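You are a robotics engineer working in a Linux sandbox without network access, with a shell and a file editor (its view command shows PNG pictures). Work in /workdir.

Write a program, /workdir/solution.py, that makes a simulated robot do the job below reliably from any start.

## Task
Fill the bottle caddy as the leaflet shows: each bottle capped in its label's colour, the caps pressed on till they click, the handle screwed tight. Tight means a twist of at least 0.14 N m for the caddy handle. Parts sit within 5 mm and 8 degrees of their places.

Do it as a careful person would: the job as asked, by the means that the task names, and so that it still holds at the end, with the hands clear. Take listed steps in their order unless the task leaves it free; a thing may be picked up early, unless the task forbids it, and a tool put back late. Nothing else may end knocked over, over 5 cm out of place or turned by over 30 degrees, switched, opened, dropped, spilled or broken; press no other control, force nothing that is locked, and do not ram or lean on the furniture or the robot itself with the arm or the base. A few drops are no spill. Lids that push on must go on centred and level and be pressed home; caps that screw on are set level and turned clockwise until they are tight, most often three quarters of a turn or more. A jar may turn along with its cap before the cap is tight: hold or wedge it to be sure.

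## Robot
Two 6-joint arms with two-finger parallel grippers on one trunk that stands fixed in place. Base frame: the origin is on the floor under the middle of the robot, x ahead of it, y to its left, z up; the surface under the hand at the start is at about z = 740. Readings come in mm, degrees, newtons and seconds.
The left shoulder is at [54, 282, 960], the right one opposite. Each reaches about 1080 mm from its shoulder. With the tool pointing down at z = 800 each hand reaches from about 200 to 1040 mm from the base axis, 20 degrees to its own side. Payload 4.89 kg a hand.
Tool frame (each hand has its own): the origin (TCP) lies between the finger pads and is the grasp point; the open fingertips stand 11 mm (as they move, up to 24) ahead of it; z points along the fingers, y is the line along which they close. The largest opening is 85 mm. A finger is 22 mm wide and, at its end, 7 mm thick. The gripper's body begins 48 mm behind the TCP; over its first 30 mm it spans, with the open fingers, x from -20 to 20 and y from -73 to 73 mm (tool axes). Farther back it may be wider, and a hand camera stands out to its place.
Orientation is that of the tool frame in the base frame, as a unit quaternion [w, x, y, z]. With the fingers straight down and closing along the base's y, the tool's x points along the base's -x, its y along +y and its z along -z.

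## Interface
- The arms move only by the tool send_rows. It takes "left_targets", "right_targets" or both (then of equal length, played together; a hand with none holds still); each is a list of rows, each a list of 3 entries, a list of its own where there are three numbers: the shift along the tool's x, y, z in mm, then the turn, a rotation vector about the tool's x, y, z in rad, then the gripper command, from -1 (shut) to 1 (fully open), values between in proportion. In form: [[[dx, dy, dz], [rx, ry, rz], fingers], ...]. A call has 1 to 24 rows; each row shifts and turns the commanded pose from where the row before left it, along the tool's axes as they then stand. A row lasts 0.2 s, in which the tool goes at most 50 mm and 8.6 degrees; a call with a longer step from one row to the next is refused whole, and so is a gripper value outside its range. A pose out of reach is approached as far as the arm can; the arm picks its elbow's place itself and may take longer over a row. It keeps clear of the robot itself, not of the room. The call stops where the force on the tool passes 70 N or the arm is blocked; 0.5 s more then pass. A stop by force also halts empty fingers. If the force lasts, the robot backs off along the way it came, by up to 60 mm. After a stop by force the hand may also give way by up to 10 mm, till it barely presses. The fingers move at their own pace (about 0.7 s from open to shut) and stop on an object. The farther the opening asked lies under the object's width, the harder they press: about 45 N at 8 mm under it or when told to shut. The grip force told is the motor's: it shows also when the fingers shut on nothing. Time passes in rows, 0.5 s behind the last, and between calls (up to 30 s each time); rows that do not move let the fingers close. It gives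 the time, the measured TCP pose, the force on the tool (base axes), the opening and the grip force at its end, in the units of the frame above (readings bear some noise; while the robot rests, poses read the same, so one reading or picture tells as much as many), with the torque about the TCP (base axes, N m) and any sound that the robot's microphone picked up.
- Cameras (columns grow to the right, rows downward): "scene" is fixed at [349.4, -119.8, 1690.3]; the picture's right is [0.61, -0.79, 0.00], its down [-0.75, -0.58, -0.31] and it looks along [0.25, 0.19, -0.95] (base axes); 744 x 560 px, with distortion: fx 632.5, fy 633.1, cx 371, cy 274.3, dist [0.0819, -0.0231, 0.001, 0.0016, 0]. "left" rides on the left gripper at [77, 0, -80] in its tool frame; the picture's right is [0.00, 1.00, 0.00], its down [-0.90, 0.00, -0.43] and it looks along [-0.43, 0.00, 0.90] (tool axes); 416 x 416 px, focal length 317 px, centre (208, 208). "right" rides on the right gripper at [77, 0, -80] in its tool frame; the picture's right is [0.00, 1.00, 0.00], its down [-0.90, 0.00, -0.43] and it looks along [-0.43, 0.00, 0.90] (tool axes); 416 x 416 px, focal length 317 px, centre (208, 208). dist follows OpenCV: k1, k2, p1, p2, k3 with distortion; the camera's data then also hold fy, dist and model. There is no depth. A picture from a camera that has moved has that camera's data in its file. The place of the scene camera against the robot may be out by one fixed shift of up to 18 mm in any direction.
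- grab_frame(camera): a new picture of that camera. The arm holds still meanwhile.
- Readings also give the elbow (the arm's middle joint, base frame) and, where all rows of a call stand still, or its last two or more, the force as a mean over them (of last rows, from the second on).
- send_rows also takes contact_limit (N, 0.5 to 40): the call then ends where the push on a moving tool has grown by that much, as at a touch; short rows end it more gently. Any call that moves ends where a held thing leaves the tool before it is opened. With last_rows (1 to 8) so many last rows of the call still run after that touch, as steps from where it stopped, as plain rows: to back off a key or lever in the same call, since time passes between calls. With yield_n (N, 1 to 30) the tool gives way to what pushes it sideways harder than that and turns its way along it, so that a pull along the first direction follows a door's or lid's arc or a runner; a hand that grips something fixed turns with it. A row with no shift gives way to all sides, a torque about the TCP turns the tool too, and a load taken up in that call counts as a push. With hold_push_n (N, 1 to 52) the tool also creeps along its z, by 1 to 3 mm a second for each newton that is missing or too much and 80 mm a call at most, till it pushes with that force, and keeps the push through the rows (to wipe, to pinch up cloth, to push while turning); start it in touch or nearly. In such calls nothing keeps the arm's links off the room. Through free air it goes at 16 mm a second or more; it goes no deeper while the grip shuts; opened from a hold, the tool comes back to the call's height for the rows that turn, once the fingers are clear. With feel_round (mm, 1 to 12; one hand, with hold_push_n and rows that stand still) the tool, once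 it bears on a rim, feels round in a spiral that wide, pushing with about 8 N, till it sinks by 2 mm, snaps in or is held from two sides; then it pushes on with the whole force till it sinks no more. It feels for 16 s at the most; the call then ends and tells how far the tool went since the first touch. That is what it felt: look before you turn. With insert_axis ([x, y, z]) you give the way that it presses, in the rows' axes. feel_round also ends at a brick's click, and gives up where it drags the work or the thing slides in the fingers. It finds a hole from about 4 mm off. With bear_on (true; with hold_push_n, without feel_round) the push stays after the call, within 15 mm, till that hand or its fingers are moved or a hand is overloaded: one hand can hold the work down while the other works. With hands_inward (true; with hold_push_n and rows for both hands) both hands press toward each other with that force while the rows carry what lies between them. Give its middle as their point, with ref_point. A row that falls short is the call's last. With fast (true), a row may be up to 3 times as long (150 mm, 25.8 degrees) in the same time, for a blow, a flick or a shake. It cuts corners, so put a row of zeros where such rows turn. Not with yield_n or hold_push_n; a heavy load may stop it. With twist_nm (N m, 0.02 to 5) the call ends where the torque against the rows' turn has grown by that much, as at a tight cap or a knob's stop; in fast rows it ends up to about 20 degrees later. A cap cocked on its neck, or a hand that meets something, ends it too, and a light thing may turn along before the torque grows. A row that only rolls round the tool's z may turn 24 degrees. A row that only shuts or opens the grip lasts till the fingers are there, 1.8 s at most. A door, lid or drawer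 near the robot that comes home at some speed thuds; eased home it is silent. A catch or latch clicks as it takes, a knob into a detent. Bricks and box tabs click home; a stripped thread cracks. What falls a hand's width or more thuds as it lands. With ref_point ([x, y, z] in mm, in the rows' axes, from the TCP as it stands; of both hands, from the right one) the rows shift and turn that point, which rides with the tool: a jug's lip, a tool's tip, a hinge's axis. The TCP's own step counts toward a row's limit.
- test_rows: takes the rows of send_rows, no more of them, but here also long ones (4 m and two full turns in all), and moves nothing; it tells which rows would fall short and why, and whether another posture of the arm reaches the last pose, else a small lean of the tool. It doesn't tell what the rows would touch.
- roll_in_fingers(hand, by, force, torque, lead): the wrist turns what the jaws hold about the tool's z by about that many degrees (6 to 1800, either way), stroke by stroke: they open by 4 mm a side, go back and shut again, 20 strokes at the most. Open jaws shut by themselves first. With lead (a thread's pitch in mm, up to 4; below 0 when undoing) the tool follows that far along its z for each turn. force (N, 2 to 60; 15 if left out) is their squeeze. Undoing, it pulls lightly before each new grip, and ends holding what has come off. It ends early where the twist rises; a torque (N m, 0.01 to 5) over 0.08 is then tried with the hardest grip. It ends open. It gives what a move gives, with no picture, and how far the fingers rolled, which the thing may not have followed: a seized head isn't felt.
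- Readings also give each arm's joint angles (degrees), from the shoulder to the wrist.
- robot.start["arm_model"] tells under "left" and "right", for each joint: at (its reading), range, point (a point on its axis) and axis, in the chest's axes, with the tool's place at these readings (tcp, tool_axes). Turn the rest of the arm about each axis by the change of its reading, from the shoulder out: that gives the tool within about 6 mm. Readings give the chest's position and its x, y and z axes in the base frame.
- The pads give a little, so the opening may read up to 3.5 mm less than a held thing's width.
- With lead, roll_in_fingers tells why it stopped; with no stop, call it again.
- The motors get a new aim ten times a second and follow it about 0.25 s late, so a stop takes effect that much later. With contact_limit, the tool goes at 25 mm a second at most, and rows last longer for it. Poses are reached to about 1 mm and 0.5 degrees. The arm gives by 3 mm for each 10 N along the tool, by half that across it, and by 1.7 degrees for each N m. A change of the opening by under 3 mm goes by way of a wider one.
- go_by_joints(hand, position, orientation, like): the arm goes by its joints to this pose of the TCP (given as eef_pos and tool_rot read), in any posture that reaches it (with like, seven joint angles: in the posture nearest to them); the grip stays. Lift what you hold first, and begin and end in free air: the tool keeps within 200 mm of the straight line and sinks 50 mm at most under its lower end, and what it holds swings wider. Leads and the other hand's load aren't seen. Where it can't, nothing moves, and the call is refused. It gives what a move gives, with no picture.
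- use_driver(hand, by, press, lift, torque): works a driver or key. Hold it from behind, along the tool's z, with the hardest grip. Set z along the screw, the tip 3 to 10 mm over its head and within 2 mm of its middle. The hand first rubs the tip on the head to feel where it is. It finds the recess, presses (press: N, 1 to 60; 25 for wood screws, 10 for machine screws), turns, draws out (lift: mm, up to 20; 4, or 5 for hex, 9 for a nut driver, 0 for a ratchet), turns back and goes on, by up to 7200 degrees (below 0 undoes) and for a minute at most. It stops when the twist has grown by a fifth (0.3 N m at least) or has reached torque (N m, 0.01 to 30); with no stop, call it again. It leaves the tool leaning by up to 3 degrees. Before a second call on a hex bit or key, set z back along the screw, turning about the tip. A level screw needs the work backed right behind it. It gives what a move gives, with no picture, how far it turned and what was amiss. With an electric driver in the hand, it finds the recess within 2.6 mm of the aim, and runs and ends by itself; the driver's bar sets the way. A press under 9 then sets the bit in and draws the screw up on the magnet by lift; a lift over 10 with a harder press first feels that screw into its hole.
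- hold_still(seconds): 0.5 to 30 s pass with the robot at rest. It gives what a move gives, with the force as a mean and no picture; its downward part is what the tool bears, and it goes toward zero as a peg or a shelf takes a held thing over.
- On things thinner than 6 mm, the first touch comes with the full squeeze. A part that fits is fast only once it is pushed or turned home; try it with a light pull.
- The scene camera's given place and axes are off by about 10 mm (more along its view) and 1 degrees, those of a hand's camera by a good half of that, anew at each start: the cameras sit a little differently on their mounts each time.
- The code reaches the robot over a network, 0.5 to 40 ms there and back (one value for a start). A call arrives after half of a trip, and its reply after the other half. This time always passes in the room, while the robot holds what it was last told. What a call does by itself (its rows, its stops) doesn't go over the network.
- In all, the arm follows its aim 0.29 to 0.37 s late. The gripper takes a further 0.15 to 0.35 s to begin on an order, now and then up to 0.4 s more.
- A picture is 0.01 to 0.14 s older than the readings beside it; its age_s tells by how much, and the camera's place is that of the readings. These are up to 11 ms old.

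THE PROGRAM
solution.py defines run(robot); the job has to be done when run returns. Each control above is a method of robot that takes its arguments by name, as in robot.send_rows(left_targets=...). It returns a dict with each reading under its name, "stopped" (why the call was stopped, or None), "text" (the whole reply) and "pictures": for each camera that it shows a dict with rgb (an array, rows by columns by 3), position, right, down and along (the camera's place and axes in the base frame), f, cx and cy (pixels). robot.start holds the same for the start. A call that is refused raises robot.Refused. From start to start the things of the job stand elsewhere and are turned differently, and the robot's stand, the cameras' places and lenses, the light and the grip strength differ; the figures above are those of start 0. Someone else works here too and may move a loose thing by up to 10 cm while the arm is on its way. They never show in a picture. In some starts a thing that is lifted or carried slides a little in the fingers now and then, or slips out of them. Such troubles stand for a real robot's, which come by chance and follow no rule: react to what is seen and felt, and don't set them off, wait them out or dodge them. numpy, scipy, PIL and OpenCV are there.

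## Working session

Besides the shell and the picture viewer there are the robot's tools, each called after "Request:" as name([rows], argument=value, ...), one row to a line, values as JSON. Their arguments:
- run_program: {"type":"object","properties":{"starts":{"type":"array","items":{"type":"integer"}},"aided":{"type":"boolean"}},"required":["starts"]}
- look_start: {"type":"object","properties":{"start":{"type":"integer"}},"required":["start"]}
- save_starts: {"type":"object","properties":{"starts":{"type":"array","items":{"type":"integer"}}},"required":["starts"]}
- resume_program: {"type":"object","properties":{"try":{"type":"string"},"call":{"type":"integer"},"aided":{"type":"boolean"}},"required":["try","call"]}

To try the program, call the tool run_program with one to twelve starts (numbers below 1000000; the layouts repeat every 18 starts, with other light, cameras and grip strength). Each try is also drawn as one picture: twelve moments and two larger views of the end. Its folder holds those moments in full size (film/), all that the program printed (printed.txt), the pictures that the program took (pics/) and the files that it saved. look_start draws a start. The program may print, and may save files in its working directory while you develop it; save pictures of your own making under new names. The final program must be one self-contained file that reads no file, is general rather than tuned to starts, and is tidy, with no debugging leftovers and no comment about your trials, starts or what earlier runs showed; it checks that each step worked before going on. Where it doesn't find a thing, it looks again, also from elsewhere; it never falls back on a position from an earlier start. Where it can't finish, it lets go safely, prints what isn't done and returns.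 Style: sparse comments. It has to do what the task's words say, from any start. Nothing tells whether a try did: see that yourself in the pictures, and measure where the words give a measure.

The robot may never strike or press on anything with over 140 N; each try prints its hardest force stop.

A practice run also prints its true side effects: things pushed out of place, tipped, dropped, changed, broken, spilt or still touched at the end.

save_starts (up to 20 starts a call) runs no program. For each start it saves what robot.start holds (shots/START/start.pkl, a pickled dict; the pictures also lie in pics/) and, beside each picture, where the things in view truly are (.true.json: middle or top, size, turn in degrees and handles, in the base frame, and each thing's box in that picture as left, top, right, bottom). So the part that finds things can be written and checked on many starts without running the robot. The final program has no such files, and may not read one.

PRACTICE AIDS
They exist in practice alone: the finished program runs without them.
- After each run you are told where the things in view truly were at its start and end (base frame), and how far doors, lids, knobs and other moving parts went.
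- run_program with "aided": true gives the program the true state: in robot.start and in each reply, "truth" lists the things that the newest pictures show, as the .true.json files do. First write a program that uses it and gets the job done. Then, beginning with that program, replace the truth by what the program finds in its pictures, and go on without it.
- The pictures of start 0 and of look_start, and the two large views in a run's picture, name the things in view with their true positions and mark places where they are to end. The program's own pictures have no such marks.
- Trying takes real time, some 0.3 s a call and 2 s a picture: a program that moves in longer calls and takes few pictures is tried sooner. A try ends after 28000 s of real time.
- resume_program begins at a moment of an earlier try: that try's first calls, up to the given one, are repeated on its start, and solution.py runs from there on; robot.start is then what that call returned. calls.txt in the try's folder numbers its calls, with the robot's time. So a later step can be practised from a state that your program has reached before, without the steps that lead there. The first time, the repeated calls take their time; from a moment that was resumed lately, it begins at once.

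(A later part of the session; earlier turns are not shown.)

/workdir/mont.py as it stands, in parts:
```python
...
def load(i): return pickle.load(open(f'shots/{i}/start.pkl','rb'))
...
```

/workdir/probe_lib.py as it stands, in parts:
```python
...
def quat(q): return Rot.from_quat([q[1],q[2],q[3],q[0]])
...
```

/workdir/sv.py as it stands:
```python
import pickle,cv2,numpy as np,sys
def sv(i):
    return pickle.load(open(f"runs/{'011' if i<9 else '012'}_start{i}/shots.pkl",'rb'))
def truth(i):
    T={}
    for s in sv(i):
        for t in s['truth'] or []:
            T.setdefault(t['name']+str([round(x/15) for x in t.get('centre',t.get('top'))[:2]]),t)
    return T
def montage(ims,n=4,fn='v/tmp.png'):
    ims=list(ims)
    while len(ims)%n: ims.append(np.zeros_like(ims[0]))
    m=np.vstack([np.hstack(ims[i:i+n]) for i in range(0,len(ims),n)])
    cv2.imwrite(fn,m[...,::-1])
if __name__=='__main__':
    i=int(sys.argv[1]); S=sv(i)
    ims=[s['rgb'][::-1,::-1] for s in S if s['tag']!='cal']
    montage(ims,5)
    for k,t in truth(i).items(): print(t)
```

View /workdir/v/a.png

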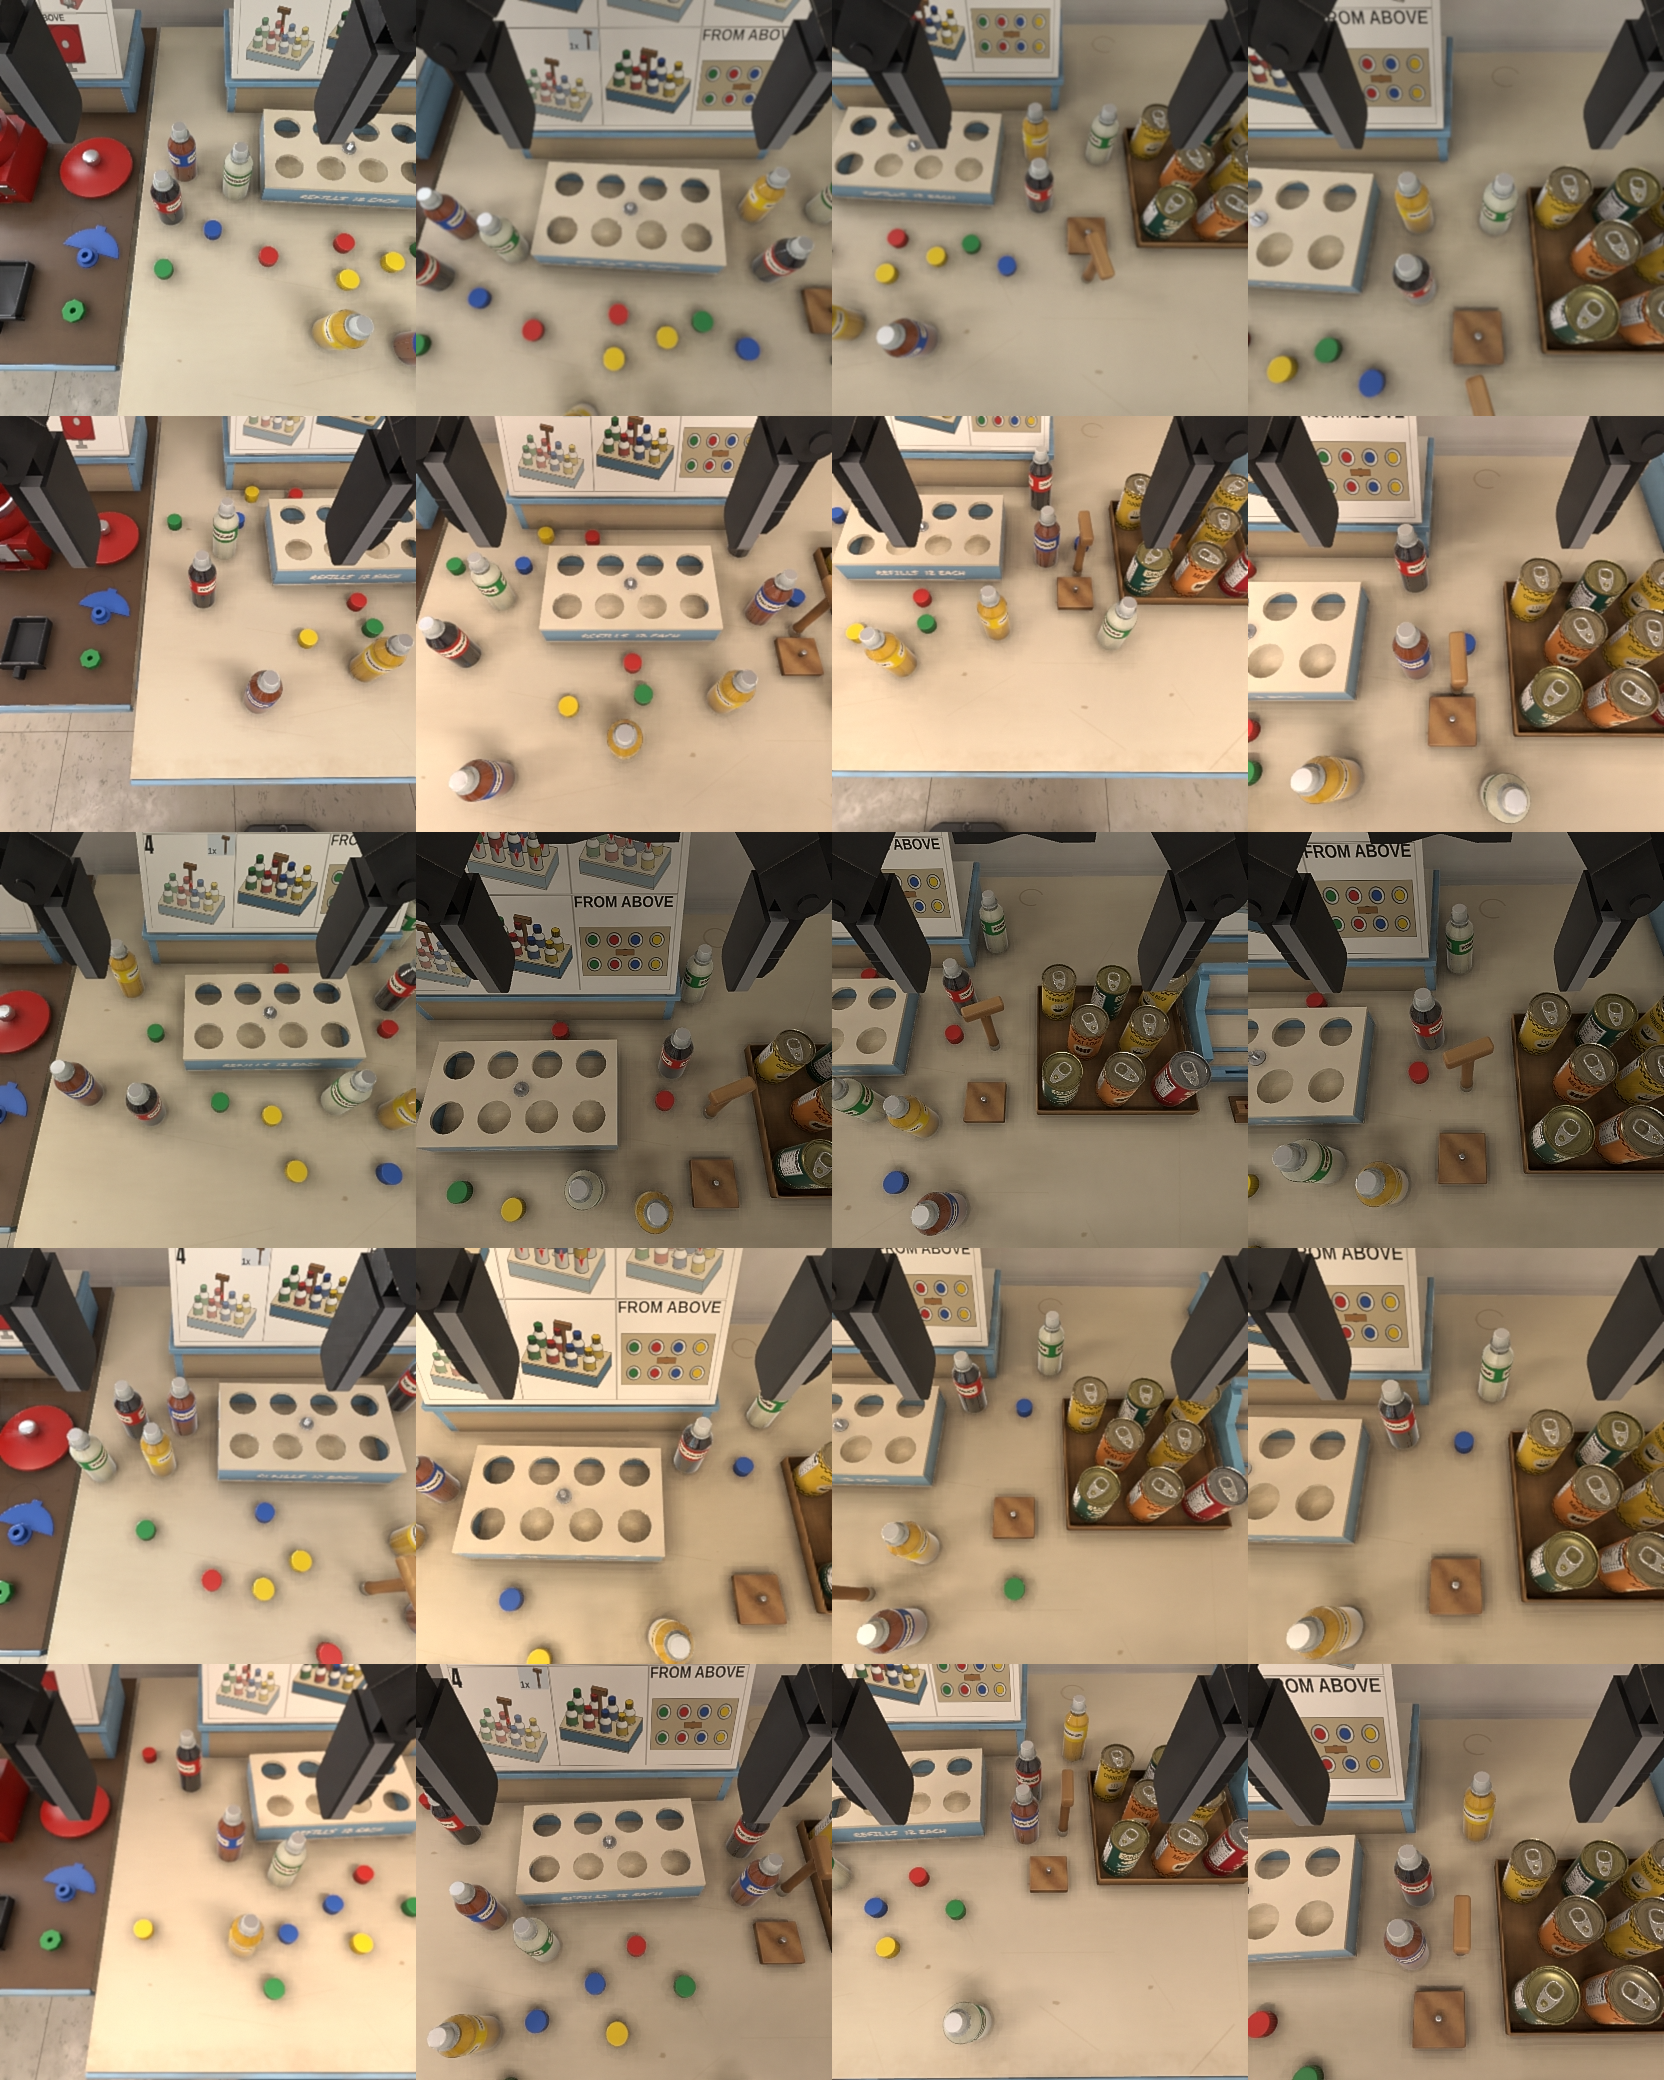

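View /workdir/v/b.png

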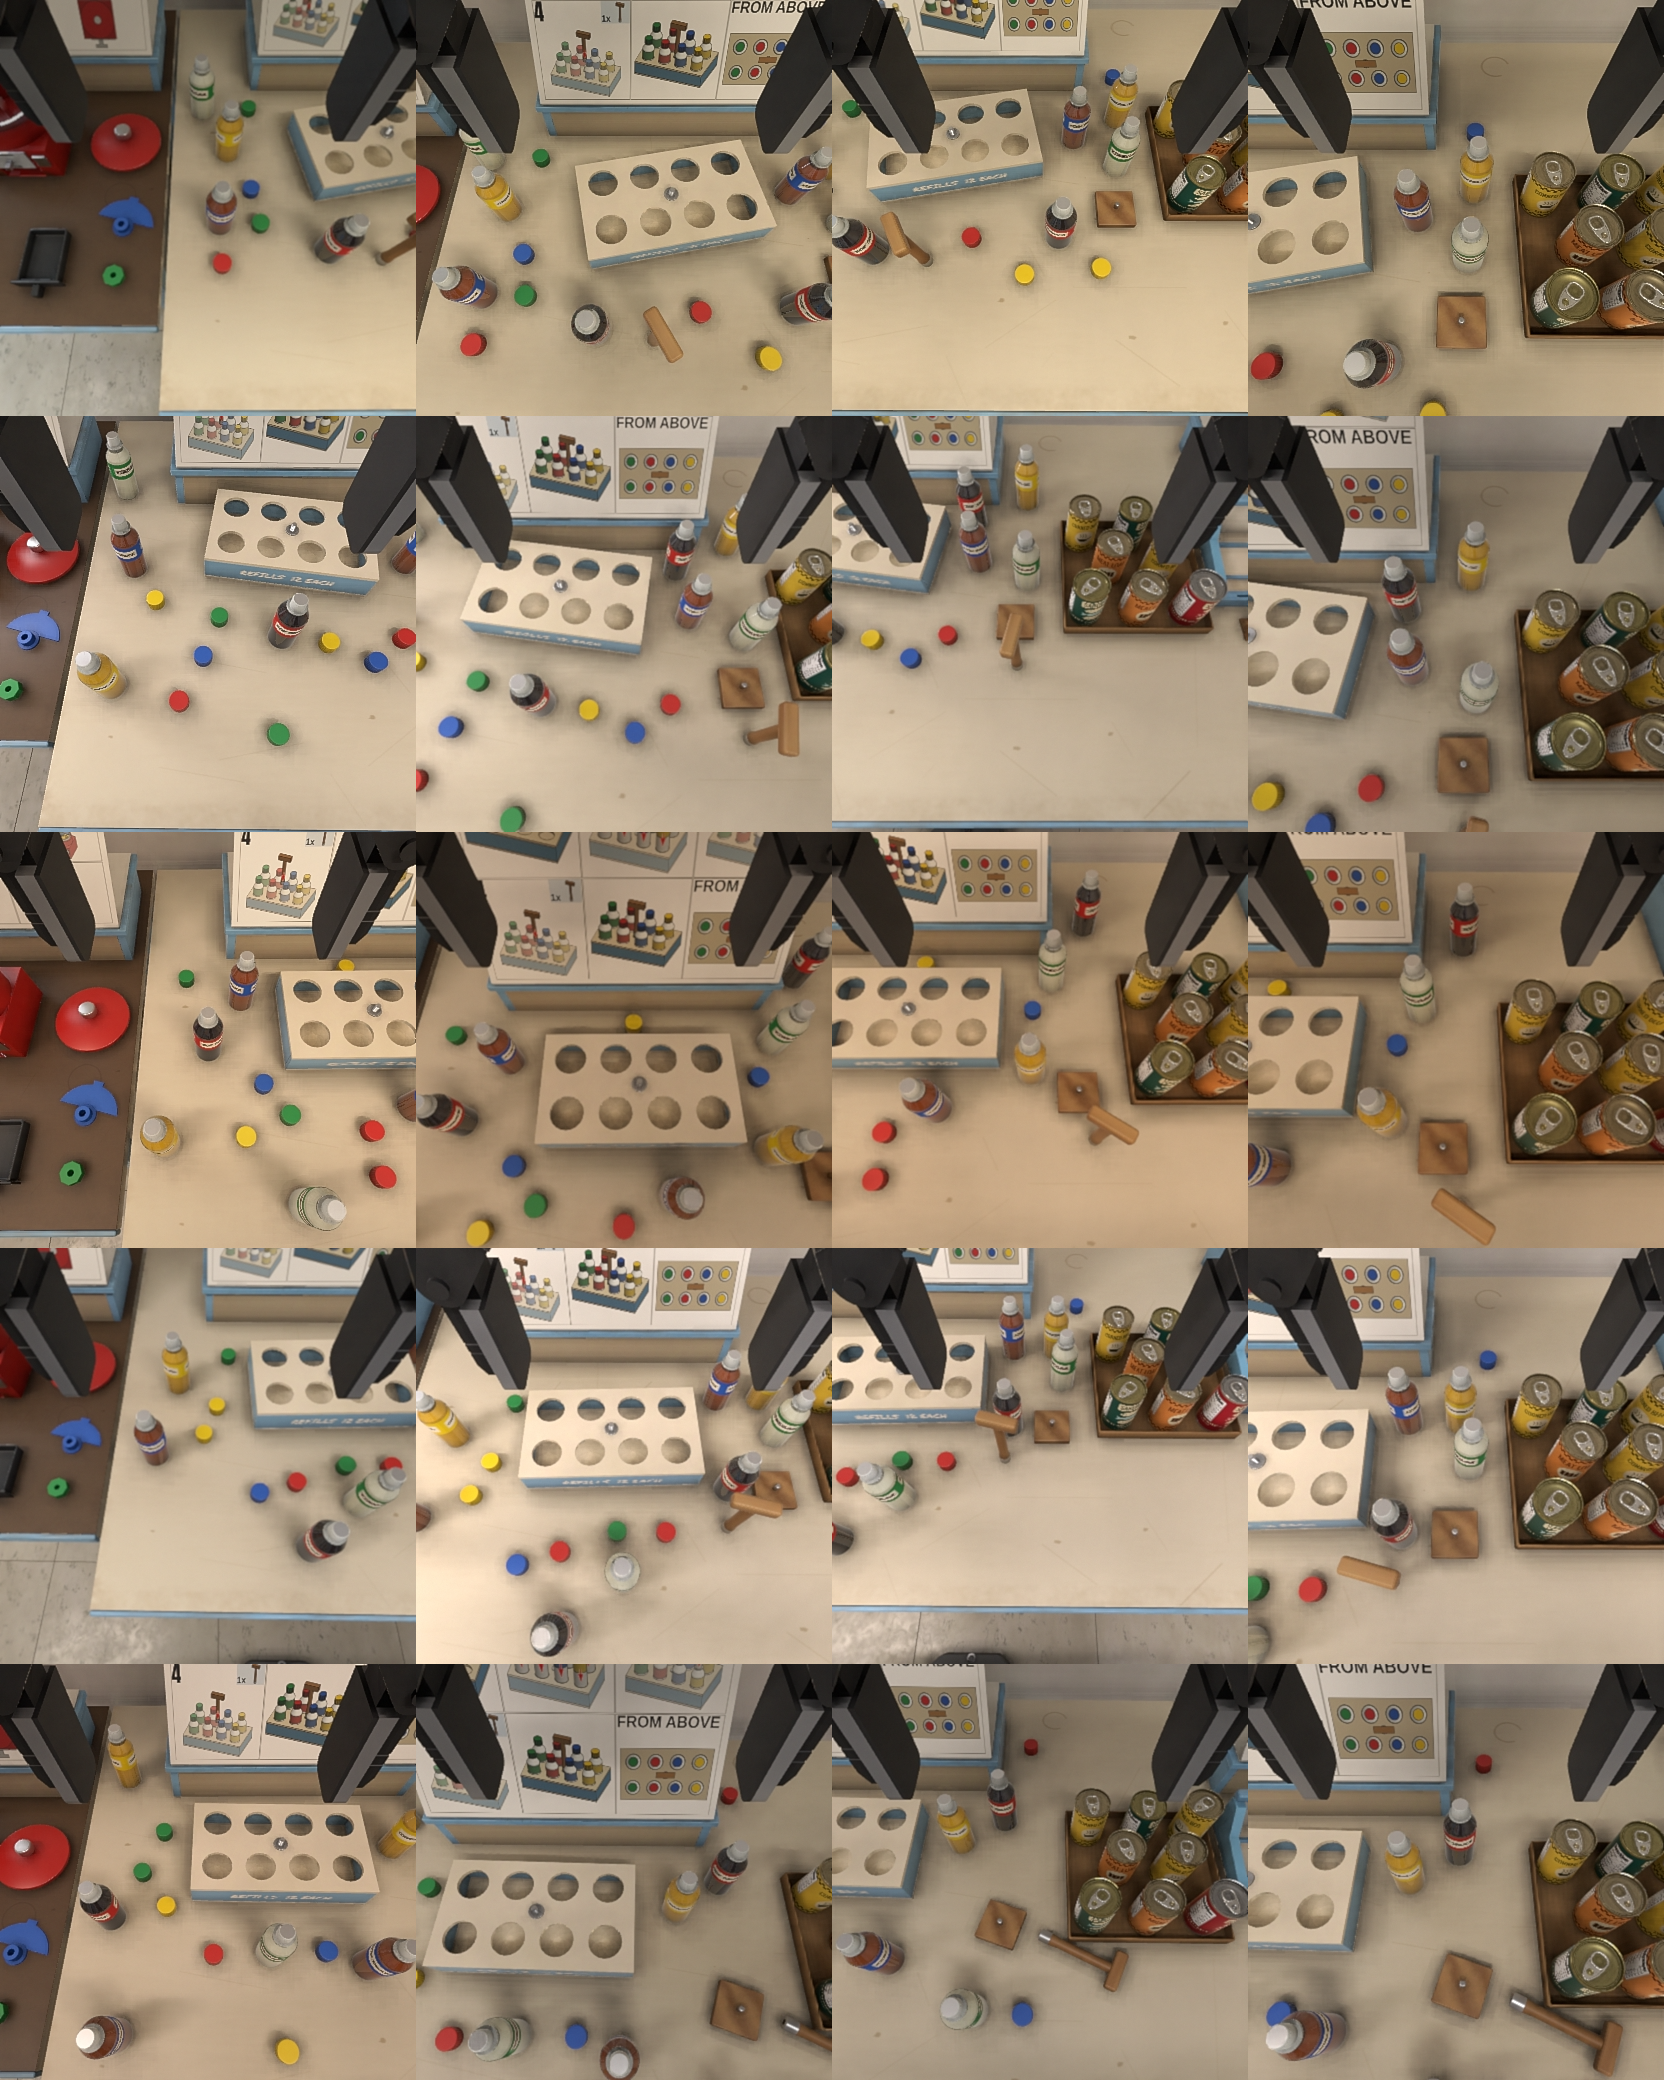

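View /workdir/v/c.png

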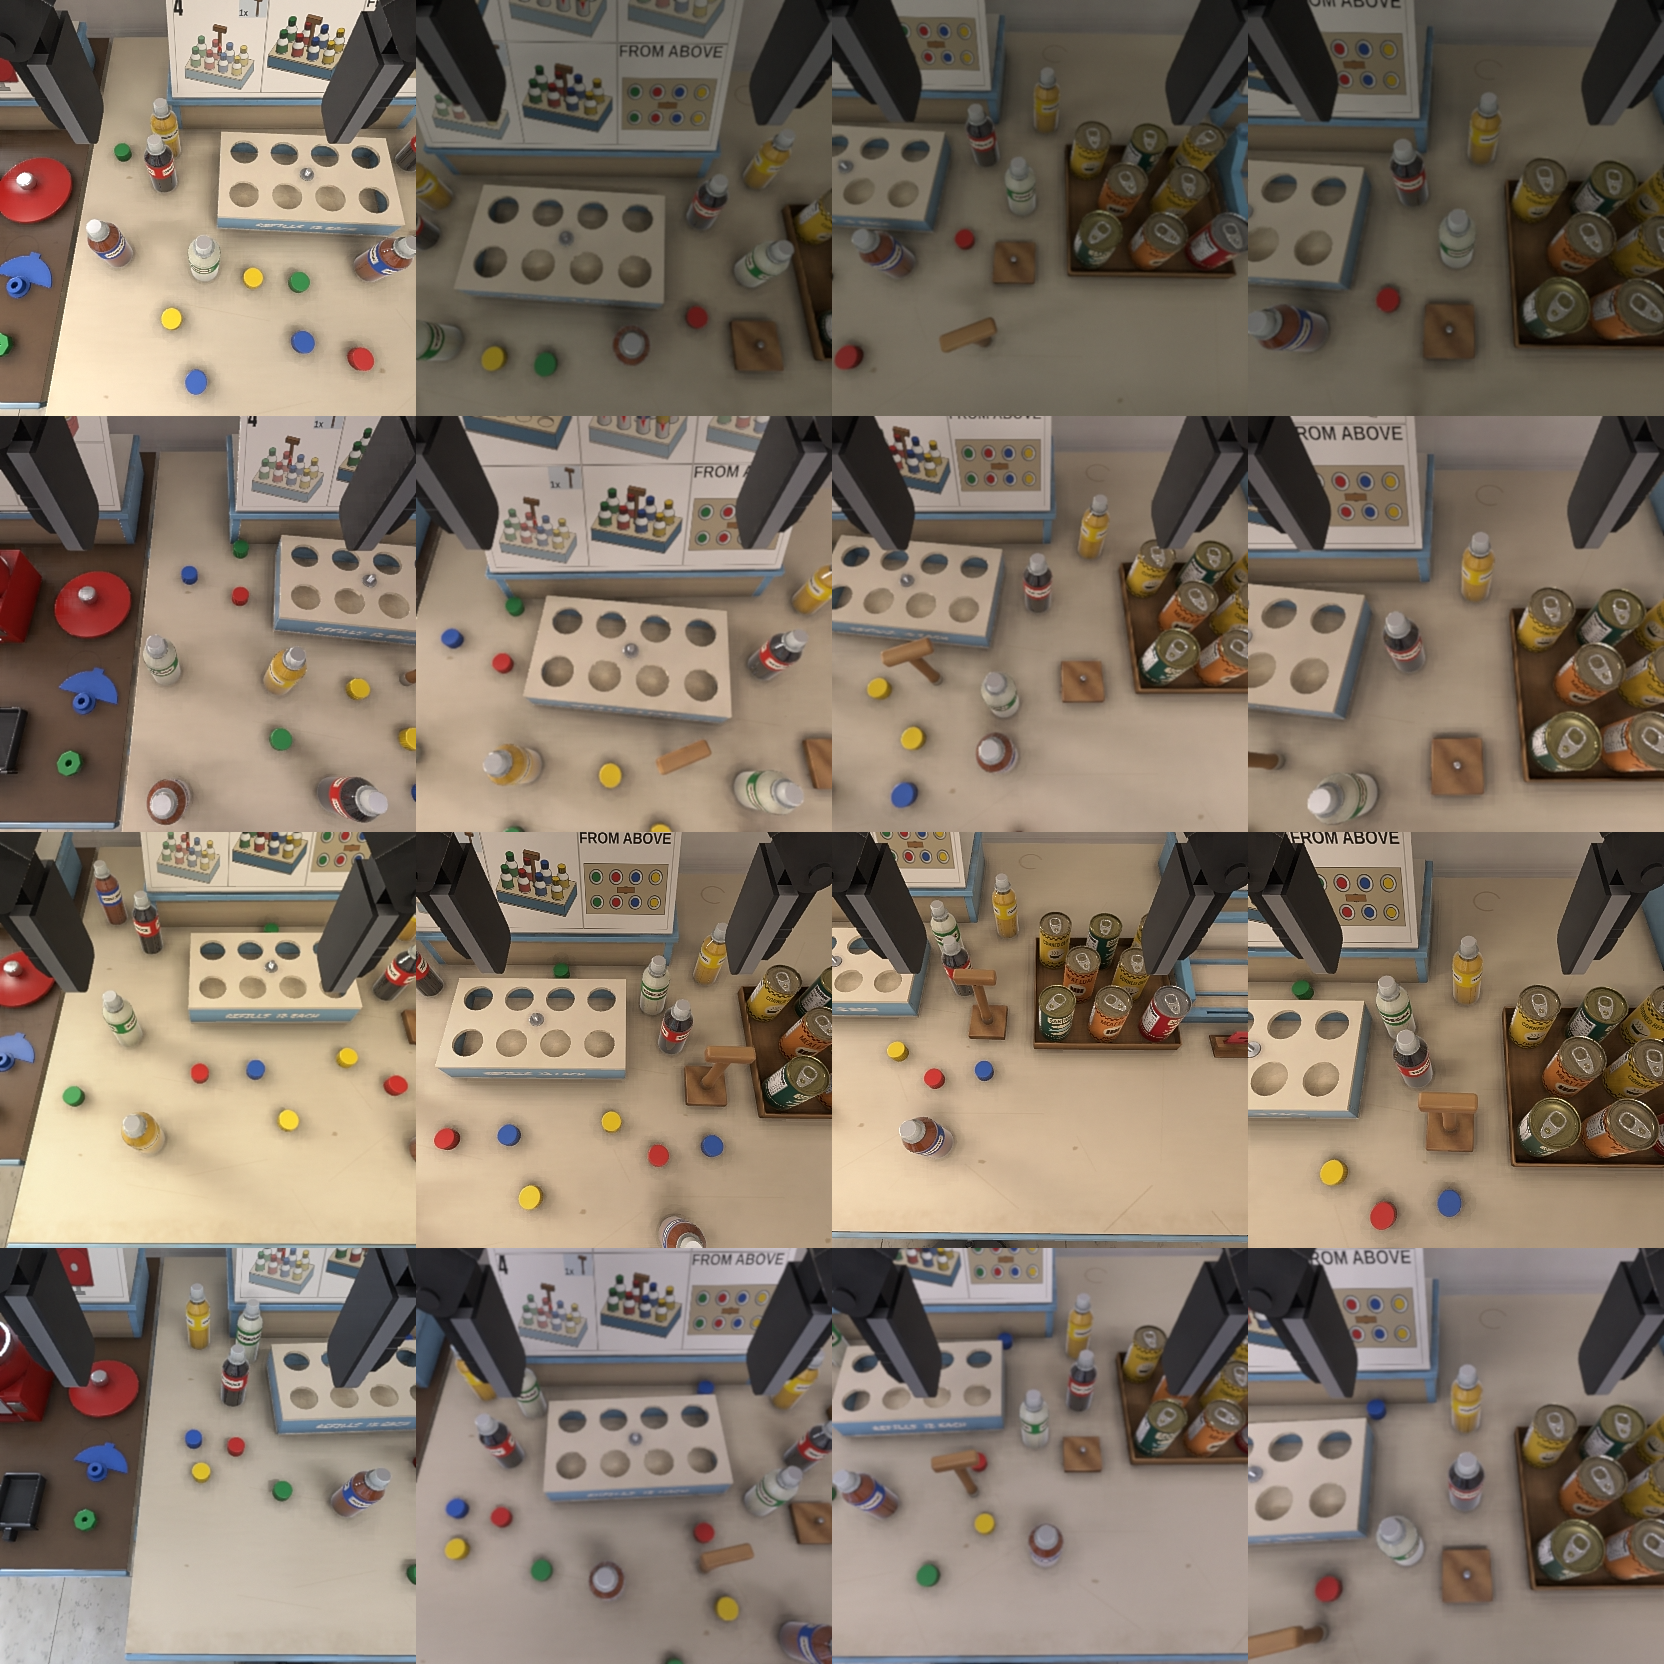

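View /workdir/v/d.png

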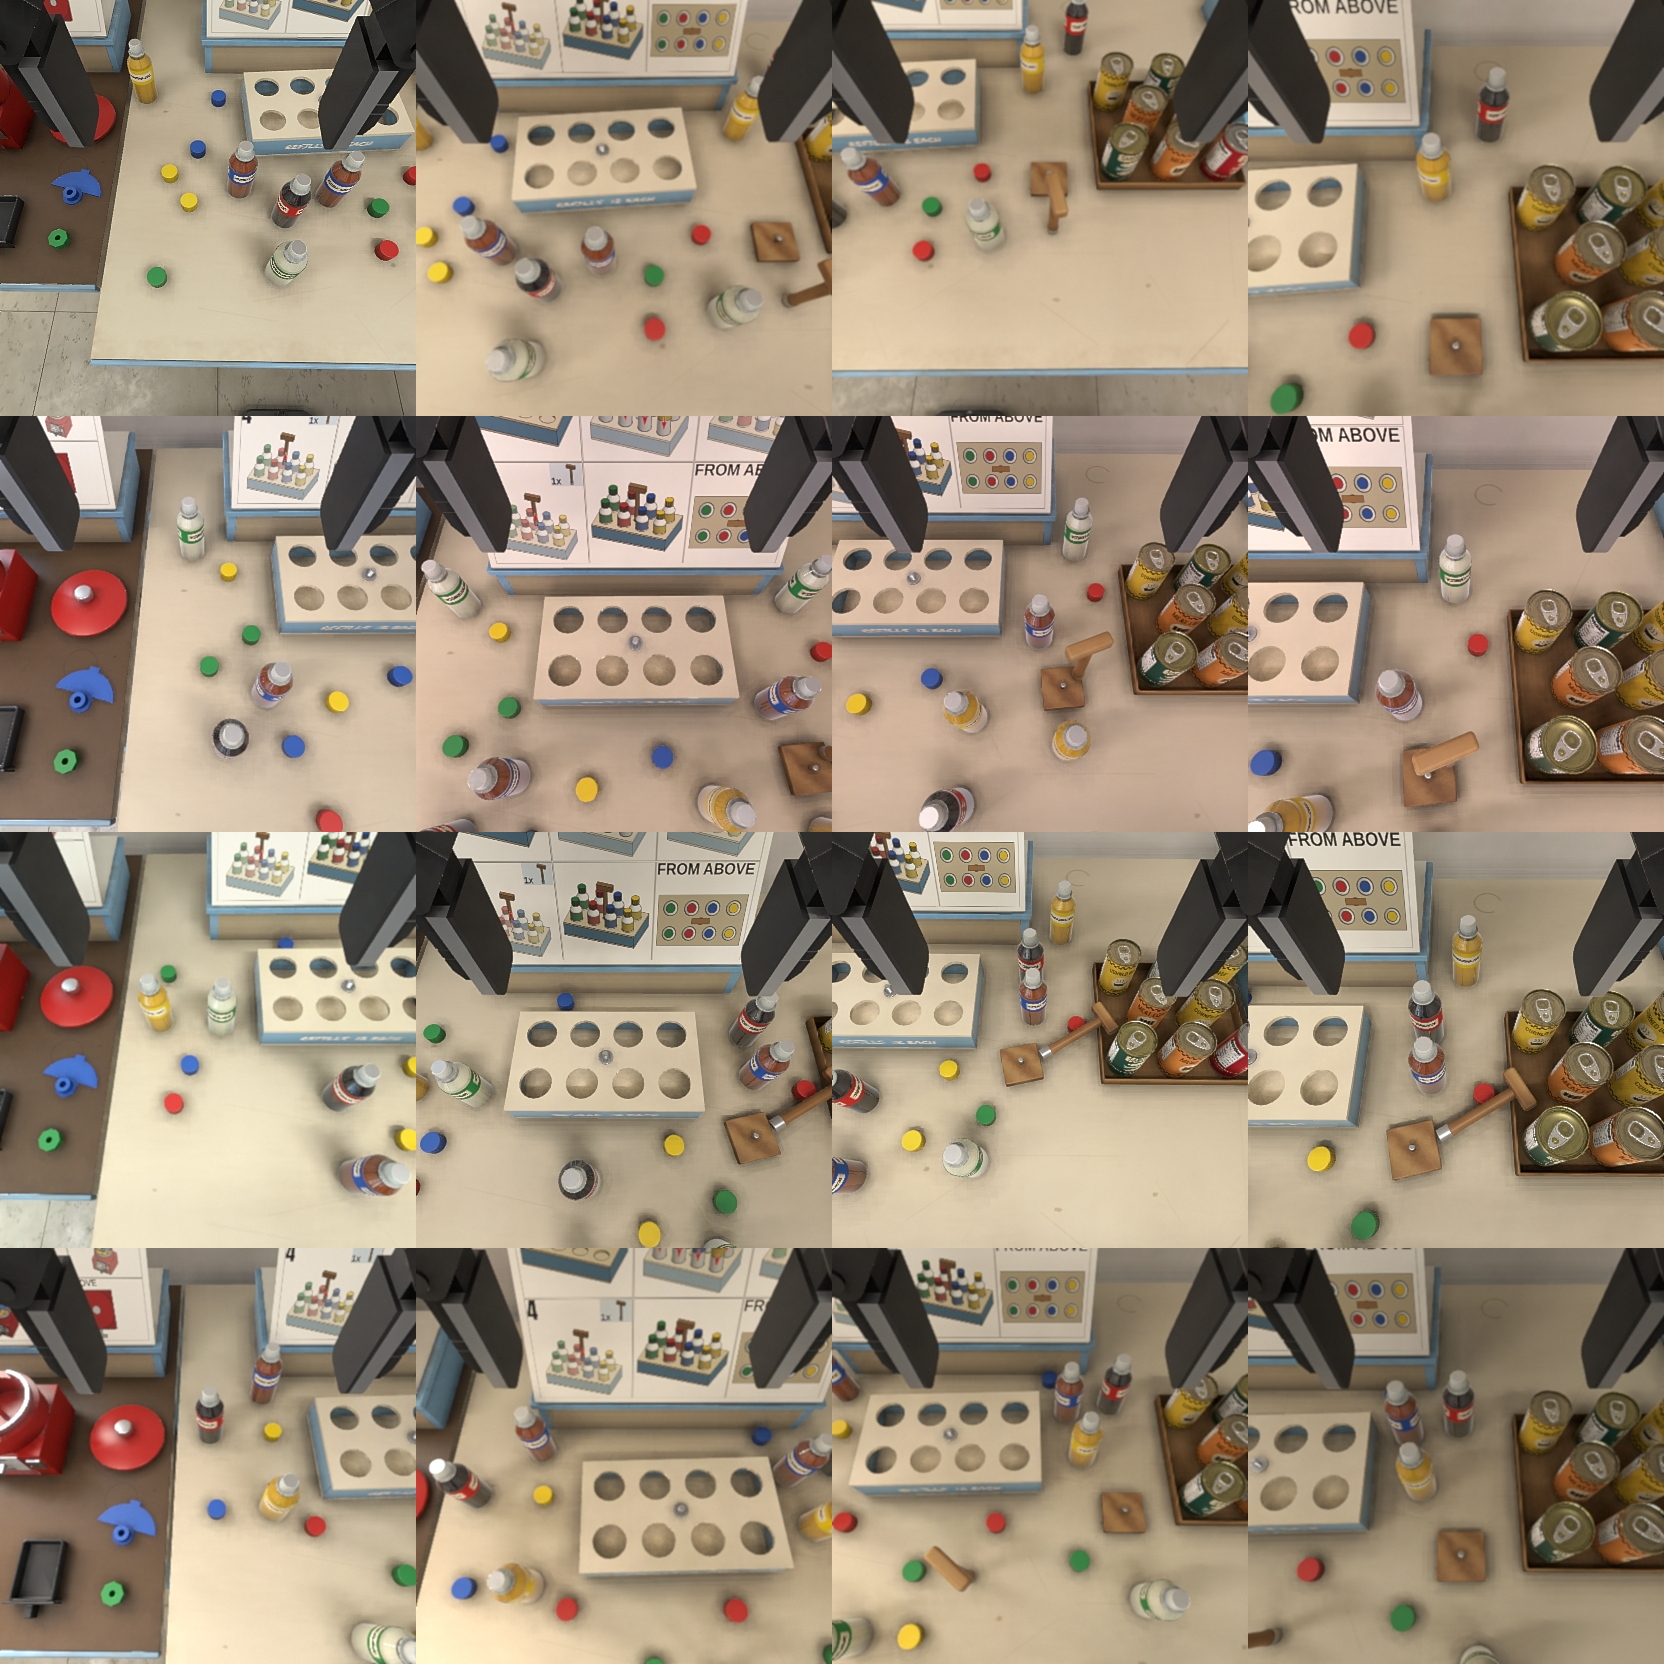

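```bash
cd /workdir; python - <<'E'
from sv import *
from probe_lib import *
np.set_printoptions(precision=1,suppress=True,linewidth=200)
for i in range(18):
    S=sv(i)
    for h in('right','left'):
        D=[];A=[]
        for s in S:
            if s['cam']!=h: continue
            R=quat(s['read'][h+'_tool_rot']); p=np.array(s['read'][h+'_eef_pos'])
            C=np.array([s['right'],s['down'],s['along']]).T
            D.append(np.array(s['position'])-p-R.apply([76.8,0,-79.9])); A.append(R.inv()*Rot.from_matrix(C))
        D=np.array(D); A=Rot.concatenate(A); m=A.mean()
        print(i,h,D.mean(0),D.std(0),abs(D-D.mean(0)).max(0),np.degrees((A*m.inv()).magnitude()).max().round(2), m.as_matrix()[:,2].round(4).tolist())
d=pickle.load(open('shots/0/start.pkl','rb'))
import pprint; pprint.pprint(d['arm_model'],width=200)
print(S[0].keys())
E
```

```text
0 right [ 0.1 -0.2  0.1] [0.2 0.1 0.1] [0.4 0.2 0.2] 0.09 [-0.4302, 0.0001, 0.9027]
0 left [ 0.1 -1.4 -0. ] [0.1 0.2 0.1] [0.2 0.3 0.2] 0.13 [-0.4305, -0.0001, 0.9026]
1 right [-0.3 -0.3  0.1] [0.2 0.2 0.1] [0.4 0.3 0.2] 0.12 [-0.4307, 0.0013, 0.9025]
1 left [-1.9 -0.6 -0.1] [0.2 0.1 0.2] [0.3 0.2 0.4] 0.1 [-0.4308, 0.0011, 0.9024]
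2 right [-0.   0.5  0. ] [0.1 0.2 0.2] [0.3 0.3 0.2] 0.15 [-0.4308, 0.0002, 0.9025]
2 left [ 2.9  1.5 -3.9] [0.6 0.6 0.2] [1.7 1.5 0.6] 0.15 [-0.431, 0.0001, 0.9024]
3 right [ 0.2  0.2 -0. ] [0.2 0.2 0.1] [0.3 0.4 0.2] 0.13 [-0.4313, 0.0007, 0.9022]
3 left [ 1.4  0.8 -0. ] [0.1 0.2 0.1] [0.2 0.3 0.3] 0.13 [-0.4317, 0.0004, 0.902]
4 right [ 0.3 -0.  -0. ] [0.2 0.1 0.2] [0.4 0.3 0.5] 0.1 [-0.4298, 0.001, 0.9029]
4 left [ 1.  -1.2 -0.1] [0.1 0.1 0.2] [0.2 0.3 0.5] 0.11 [-0.4301, 0.0006, 0.9028]
5 right [-0.2  0.3  0.1] [0.1 0.2 0.2] [0.2 0.4 0.5] 0.1 [-0.4305, 0.0015, 0.9026]
5 left [-0.1  1.5  0. ] [0.1 0.2 0.2] [0.3 0.3 0.5] 0.09 [-0.4307, 0.001, 0.9025]
6 right [ 0.2 -0.1  0. ] [0.2 0.2 0.2] [0.3 0.5 0.4] 0.14 [-0.4313, 0.0015, 0.9022]
6 left [ 1.6 -0.9 -0.1] [0.2 0.2 0.1] [0.4 0.3 0.3] 0.23 [-0.4313, 0.0013, 0.9022]
7 right [-0.3 -0.3 -0. ] [0.2 0.2 0.1] [0.4 0.5 0.3] 0.13 [-0.4304, -0.0003, 0.9026]
7 left [-1.4 -1.  -0.1] [0.1 0.2 0.1] [0.3 0.7 0.2] 0.12 [-0.4301, -0.0007, 0.9028]
8 right [-0.2  0.2  0. ] [0.1 0.1 0.2] [0.3 0.2 0.5] 0.08 [-0.4299, 0.0003, 0.9029]
8 left [-0.1  1.6  0. ] [0.2 0.2 0.2] [0.6 0.4 0.4] 0.12 [-0.4298, -0.0004, 0.9029]
9 right [ 0.2  0.2 -0. ] [0.1 0.2 0.2] [0.3 0.4 0.4] 0.14 [-0.4291, -0.0016, 0.9032]
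9 left [ 1.7  0.3 -0. ] [0.2 0.2 0.2] [0.4 0.4 0.4] 0.18 [-0.4288, -0.0017, 0.9034]
10 right [ 0.1  0.1 -0. ] [0.1 0.1 0.2] [0.3 0.2 0.4] 0.13 [-0.4315, 0.0001, 0.9021]
10 left [ 1.3  0.2 -0.1] [0.1 0.1 0.1] [0.2 0.2 0.2] 0.14 [-0.4312, -0.0001, 0.9023]
11 right [-0.4  0.   0.1] [0.2 0.1 0.2] [0.3 0.3 0.3] 0.11 [-0.4297, -0.0002, 0.903]
11 left [-0.8  1.1 -0.1] [0.1 0.2 0.1] [0.2 0.3 0.2] 0.09 [-0.4293, -0.0004, 0.9031]
12 right [ 0.1  0.1 -0.1] [0.1 0.1 0.1] [0.2 0.2 0.2] 0.16 [-0.4302, 0.0015, 0.9027]
12 left [ 1.1  0.6 -0.1] [0.2 0.1 0.2] [0.4 0.2 0.3] 0.12 [-0.4299, 0.001, 0.9029]
13 right [-0.  -0.3  0.1] [0.1 0.1 0.1] [0.2 0.2 0.2] 0.11 [-0.4303, 0.0011, 0.9027]
13 left [-0.4 -1.6 -0. ] [0.1 0.2 0.2] [0.2 0.4 0.3] 0.12 [-0.4305, 0.0006, 0.9026]
14 right [-0.4  0.1  0. ] [0.1 0.1 0.2] [0.3 0.2 0.3] 0.11 [-0.4296, -0.0003, 0.903]
14 left [-0.9  0.9  0. ] [0.2 0.2 0.2] [0.3 0.3 0.3] 0.16 [-0.4292, -0.0005, 0.9032]
15 right [-0.4 -0.2 -0.1] [0.2 0.1 0.1] [0.3 0.2 0.3] 0.15 [-0.4298, -0.0007, 0.9029]
15 left [-1.5 -0.4 -0.1] [0.2 0.2 0.2] [0.3 0.4 0.3] 0.13 [-0.4294, -0.001, 0.9031]
16 right [-3.1 -0.  -1.8] [0.8 1.4 0.6] [1.6 3.4 1.4] 0.14 [-0.4302, 0.0009, 0.9027]
16 left [ 0.7 -1.1 -0.1] [0.1 0.1 0.1] [0.3 0.2 0.2] 0.12 [-0.4305, 0.0007, 0.9026]
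17 right [-0.4 -0.2  0. ] [0.2 0.2 0.2] [0.4 0.3 0.4] 0.12 [-0.4305, 0.0009, 0.9026]
17 left [-2.  -0.2 -0.1] [0.2 0.2 0.2] [0.3 0.3 0.4] 0.16 [-0.4304, 0.0004, 0.9027]
{'left': {'at': [2.33, -6.31, 0.0, 107.4, 101.09, 90.0, 2.33],
          'axis': [[0.0, 0.0, -1.0], [0.0406, 0.9992, 0.0], [0.0, 0.0, 0.0], [0.0406, 0.9992, 0.0], [-0.0406, -0.9992, 0.0], [0.9992, -0.0406, 0.0], [0.0001, 0.0, 1.0]],
          'point': [[60.0, 420.0, 0.0], [54.4, 282.1, 0.0], [54.4, 282.1, 0.0], [13.0, 414.9, 422.4], [397.4, 399.3, 347.0], [392.2, 272.4, 347.0], [492.2, 268.3, 247.0]],
          'range': [[-170.0, 170.0], [-95.0, 112.0], [0.0, 0.0], [2.0, 164.0], [-66.0, 273.0], [-170.0, 170.0], [-175.0, 175.0]],
          'slides': [False, False, False, False, False, False, False],
          'tcp': [492.1, 268.3, 105.0],
          'tool_axes': [[-1.0, 0.0, 0.0001], [0.0, 1.0, 0.0], [-0.0001, 0.0, -1.0]]},
 'right': {'at': [0.78, 4.82, 0.0, 90.91, 95.72, 90.0, 0.78],
           'axis': [[0.0, 0.0, 1.0], [-0.0136, 0.9999, 0.0], [0.0, 0.0, 0.0], [-0.0136, 0.9999, 0.0], [0.0136, -0.9999, 0.0], [-0.9999, -0.0136, 0.0], [0.0, 0.0, -1.0]],
           'point': [[60.0, -420.0, 0.0], [58.1, -282.0, 0.0], [58.1, -282.0, 0.0], [95.6, -412.5, 423.5], [485.6, -407.2, 384.4], [483.9, -280.2, 384.4], [583.9, -278.9, 284.4]],
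           'range': [[-170.0, 170.0], [-95.0, 112.0], [0.0, 0.0], [2.0, 164.0], [-66.0, 273.0], [-170.0, 170.0], [-175.0, 175.0]],
           'slides': [False, False, False, False, False, False, False],
           'tcp': [583.9, -278.9, 142.3],
           'tool_axes': [[-1.0, 0.0, 0.0], [0.0, 1.0, 0.0], [0.0, 0.0, -1.0]]}}
dict_keys(['position', 'right', 'down', 'along', 'f', 'cx', 'cy', 'age_s', 'rgb', 'cam', 'tag', 'read', 'truth'])
```

```bash
cd /workdir; python - <<'E'
from sv import *
for r in ('005','006','007','008'):
    S=pickle.load(open(f'runs/{r}_start0/shots.pkl','rb'))
    print(r,[(k,s['cam'][0],s['tag'],s['read'][s['cam']+'_eef_pos'] if s['cam']!='scene' else '') for k,s in enumerate(S)][:24],len(S))
S=pickle.load(open(f'runs/007_start0/shots.pkl','rb'))
montage([s['rgb'][::-1,::-1] for s in S if s['cam']!='scene'][:12],4)
E
```

```text
005 [(0, 'l', '', [407.2, 55.8, 999.9]), (1, 'l', '', [406.8, 55.5, 929.4]), (2, 'l', '', [406.0, 55.2, 874.8]), (3, 'l', '', [406.0, 55.1, 875.0]), (4, 'l', '', [407.1, 55.4, 864.9]), (5, 'l', '', [407.0, 54.9, 850.3]), (6, 'l', '', [408.8, 56.1, 829.9]), (7, 'l', '', [452.3, -59.9, 1059.4]), (8, 'r', '', [449.4, -250.6, 1079.8]), (9, 'r', '', [449.4, -250.6, 1079.8]), (10, 'r', '', [449.4, -250.6, 1079.8]), (11, 'l', '', [516.1, 130.0, 950.9]), (12, 'l', '', [515.6, 130.4, 849.5]), (13, 'l', '', [513.3, 130.1, 799.3]), (14, 'l', '', [514.3, 130.7, 766.8]), (15, 'l', '', [514.3, 130.7, 766.9]), (16, 'l', '', [513.7, 129.5, 951.2]), (17, 'r', '', [449.4, -250.5, 1079.9]), (18, 'r', '', [449.5, -250.6, 1079.8]), (19, 'r', '', [480.2, -282.2, 950.5]), (20, 'r', '', [481.2, -282.7, 899.8]), (21, 'r', '', [481.8, -283.7, 861.1]), (22, 'r', '', [481.8, -283.7, 861.1]), (23, 'r', '', [448.8, 1.9, 1059.5])] 28
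006 [(0, 'l', '', [633.5, 173.6, 903.5]), (1, 'l', 'carry', [722.2, 88.6, 1018.1]), (2, 'l', 'hover', [722.7, 88.6, 932.1]), (3, 'l', 'after', [724.4, 88.9, 930.2]), (4, 'l', '', [588.4, 278.7, 905.1]), (5, 'l', 'carry', [720.2, 26.5, 1017.6]), (6, 'l', 'hover', [721.6, 24.0, 932.3]), (7, 'l', 'after', [720.8, 24.2, 930.3]), (8, 'l', '', [668.1, 260.8, 902.6]), (9, 'l', 'carry', [713.7, -34.0, 1021.1]), (10, 'l', 'hover', [716.3, -36.8, 931.7]), (11, 'l', 'after', [717.3, -36.4, 928.8]), (12, 'l', '', [408.1, 54.5, 907.4]), (13, 'l', 'carry', [708.4, -102.3, 1021.2]), (14, 'l', 'hover', [709.5, -103.3, 932.6]), (15, 'l', 'after', [708.2, -103.7, 918.5]), (16, 'r', '', [699.9, -314.0, 907.9]), (17, 'r', 'carry', [650.2, 86.7, 1017.1]), (18, 'r', 'hover', [647.3, 88.2, 931.8]), (19, 'r', 'after', [647.1, 88.3, 928.9]), (20, 'r', '', [603.8, -211.1, 904.9]), (21, 'r', 'carry', [646.3, 27.6, 1024.2]), (22, 'r', 'hover', [643.9, 28.3, 932.0]), (23, 'r', 'after', [643.0, 28.0, 931.9])] 32
007 [(0, 'r', 'pre', [529.4, -104.8, 769.7]), (1, 'r', 'held', [529.2, -104.8, 769.6]), (2, 'r', 'carry', [647.9, 91.7, 948.4]), (3, 'r', 'carry', [646.7, 90.8, 920.7]), (4, 'r', 'hover', [647.2, 91.2, 903.4]), (5, 'r', 'touch', [647.6, 90.4, 883.6]), (6, 'r', 'pushed', [648.5, 91.0, 883.3]), (7, 'r', 'after', [647.3, 90.2, 918.2]), (8, 'r', 'pre', [537.1, 11.3, 769.2]), (9, 'r', 'held', [537.0, 11.3, 769.2]), (10, 'r', 'carry', [639.0, 31.8, 948.1]), (11, 'r', 'carry', [643.1, 30.3, 919.9]), (12, 'r', 'hover', [643.6, 30.2, 903.5]), (13, 'r', 'touch', [644.6, 29.9, 883.0]), (14, 'r', 'pushed', [644.7, 29.9, 882.6]), (15, 'r', 'after', [643.6, 29.3, 917.1]), (16, 'r', 'pre', [495.3, -163.1, 770.3]), (17, 'r', 'held', [495.4, -163.0, 770.5]), (18, 'r', 'carry', [638.8, -34.0, 950.9]), (19, 'r',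 'carry', [637.9, -36.2, 920.7]), (20, 'r', 'hover', [638.7, -33.3, 904.0]), (21, 'r', 'touch', [639.8, -34.7, 884.1]), (22, 'r', 'pushed', [641.9, -33.6, 883.8]), (23, 'r', 'after', [638.8, -33.6, 917.8])] 32
008 [(0, 'r', 'pre', [480.9, -284.5, 904.8]), (1, 'r', 'pre', [480.3, -283.8, 874.0]), (2, 'r', 'held', [480.8, -283.9, 873.7]), (3, 'r', 'held', [479.2, -282.5, 1040.1]), (4, 'r', 'carry', [681.6, -6.8, 1040.6]), (5, 'r', 'carry', [680.1, -5.3, 971.4]), (6, 'r', 'hover', [679.5, -6.4, 949.6]), (7, 'r', 'touch', [679.5, -6.4, 944.8]), (8, 'r', 'turned', [679.9, -6.5, 935.5]), (9, 'r', 'turned', [679.8, -5.7, 931.9]), (10, 'r', 'turned', [679.7, -5.3, 929.0]), (11, 'r', 'turned', [679.6, -5.3, 925.2]), (12, 'r', 'turned', [679.8, -5.6, 921.9]), (13, 'r', 'turned', [679.7, -5.2, 919.3]), (14, 'r', 'after', [678.8, -6.0, 997.4])] 15
```

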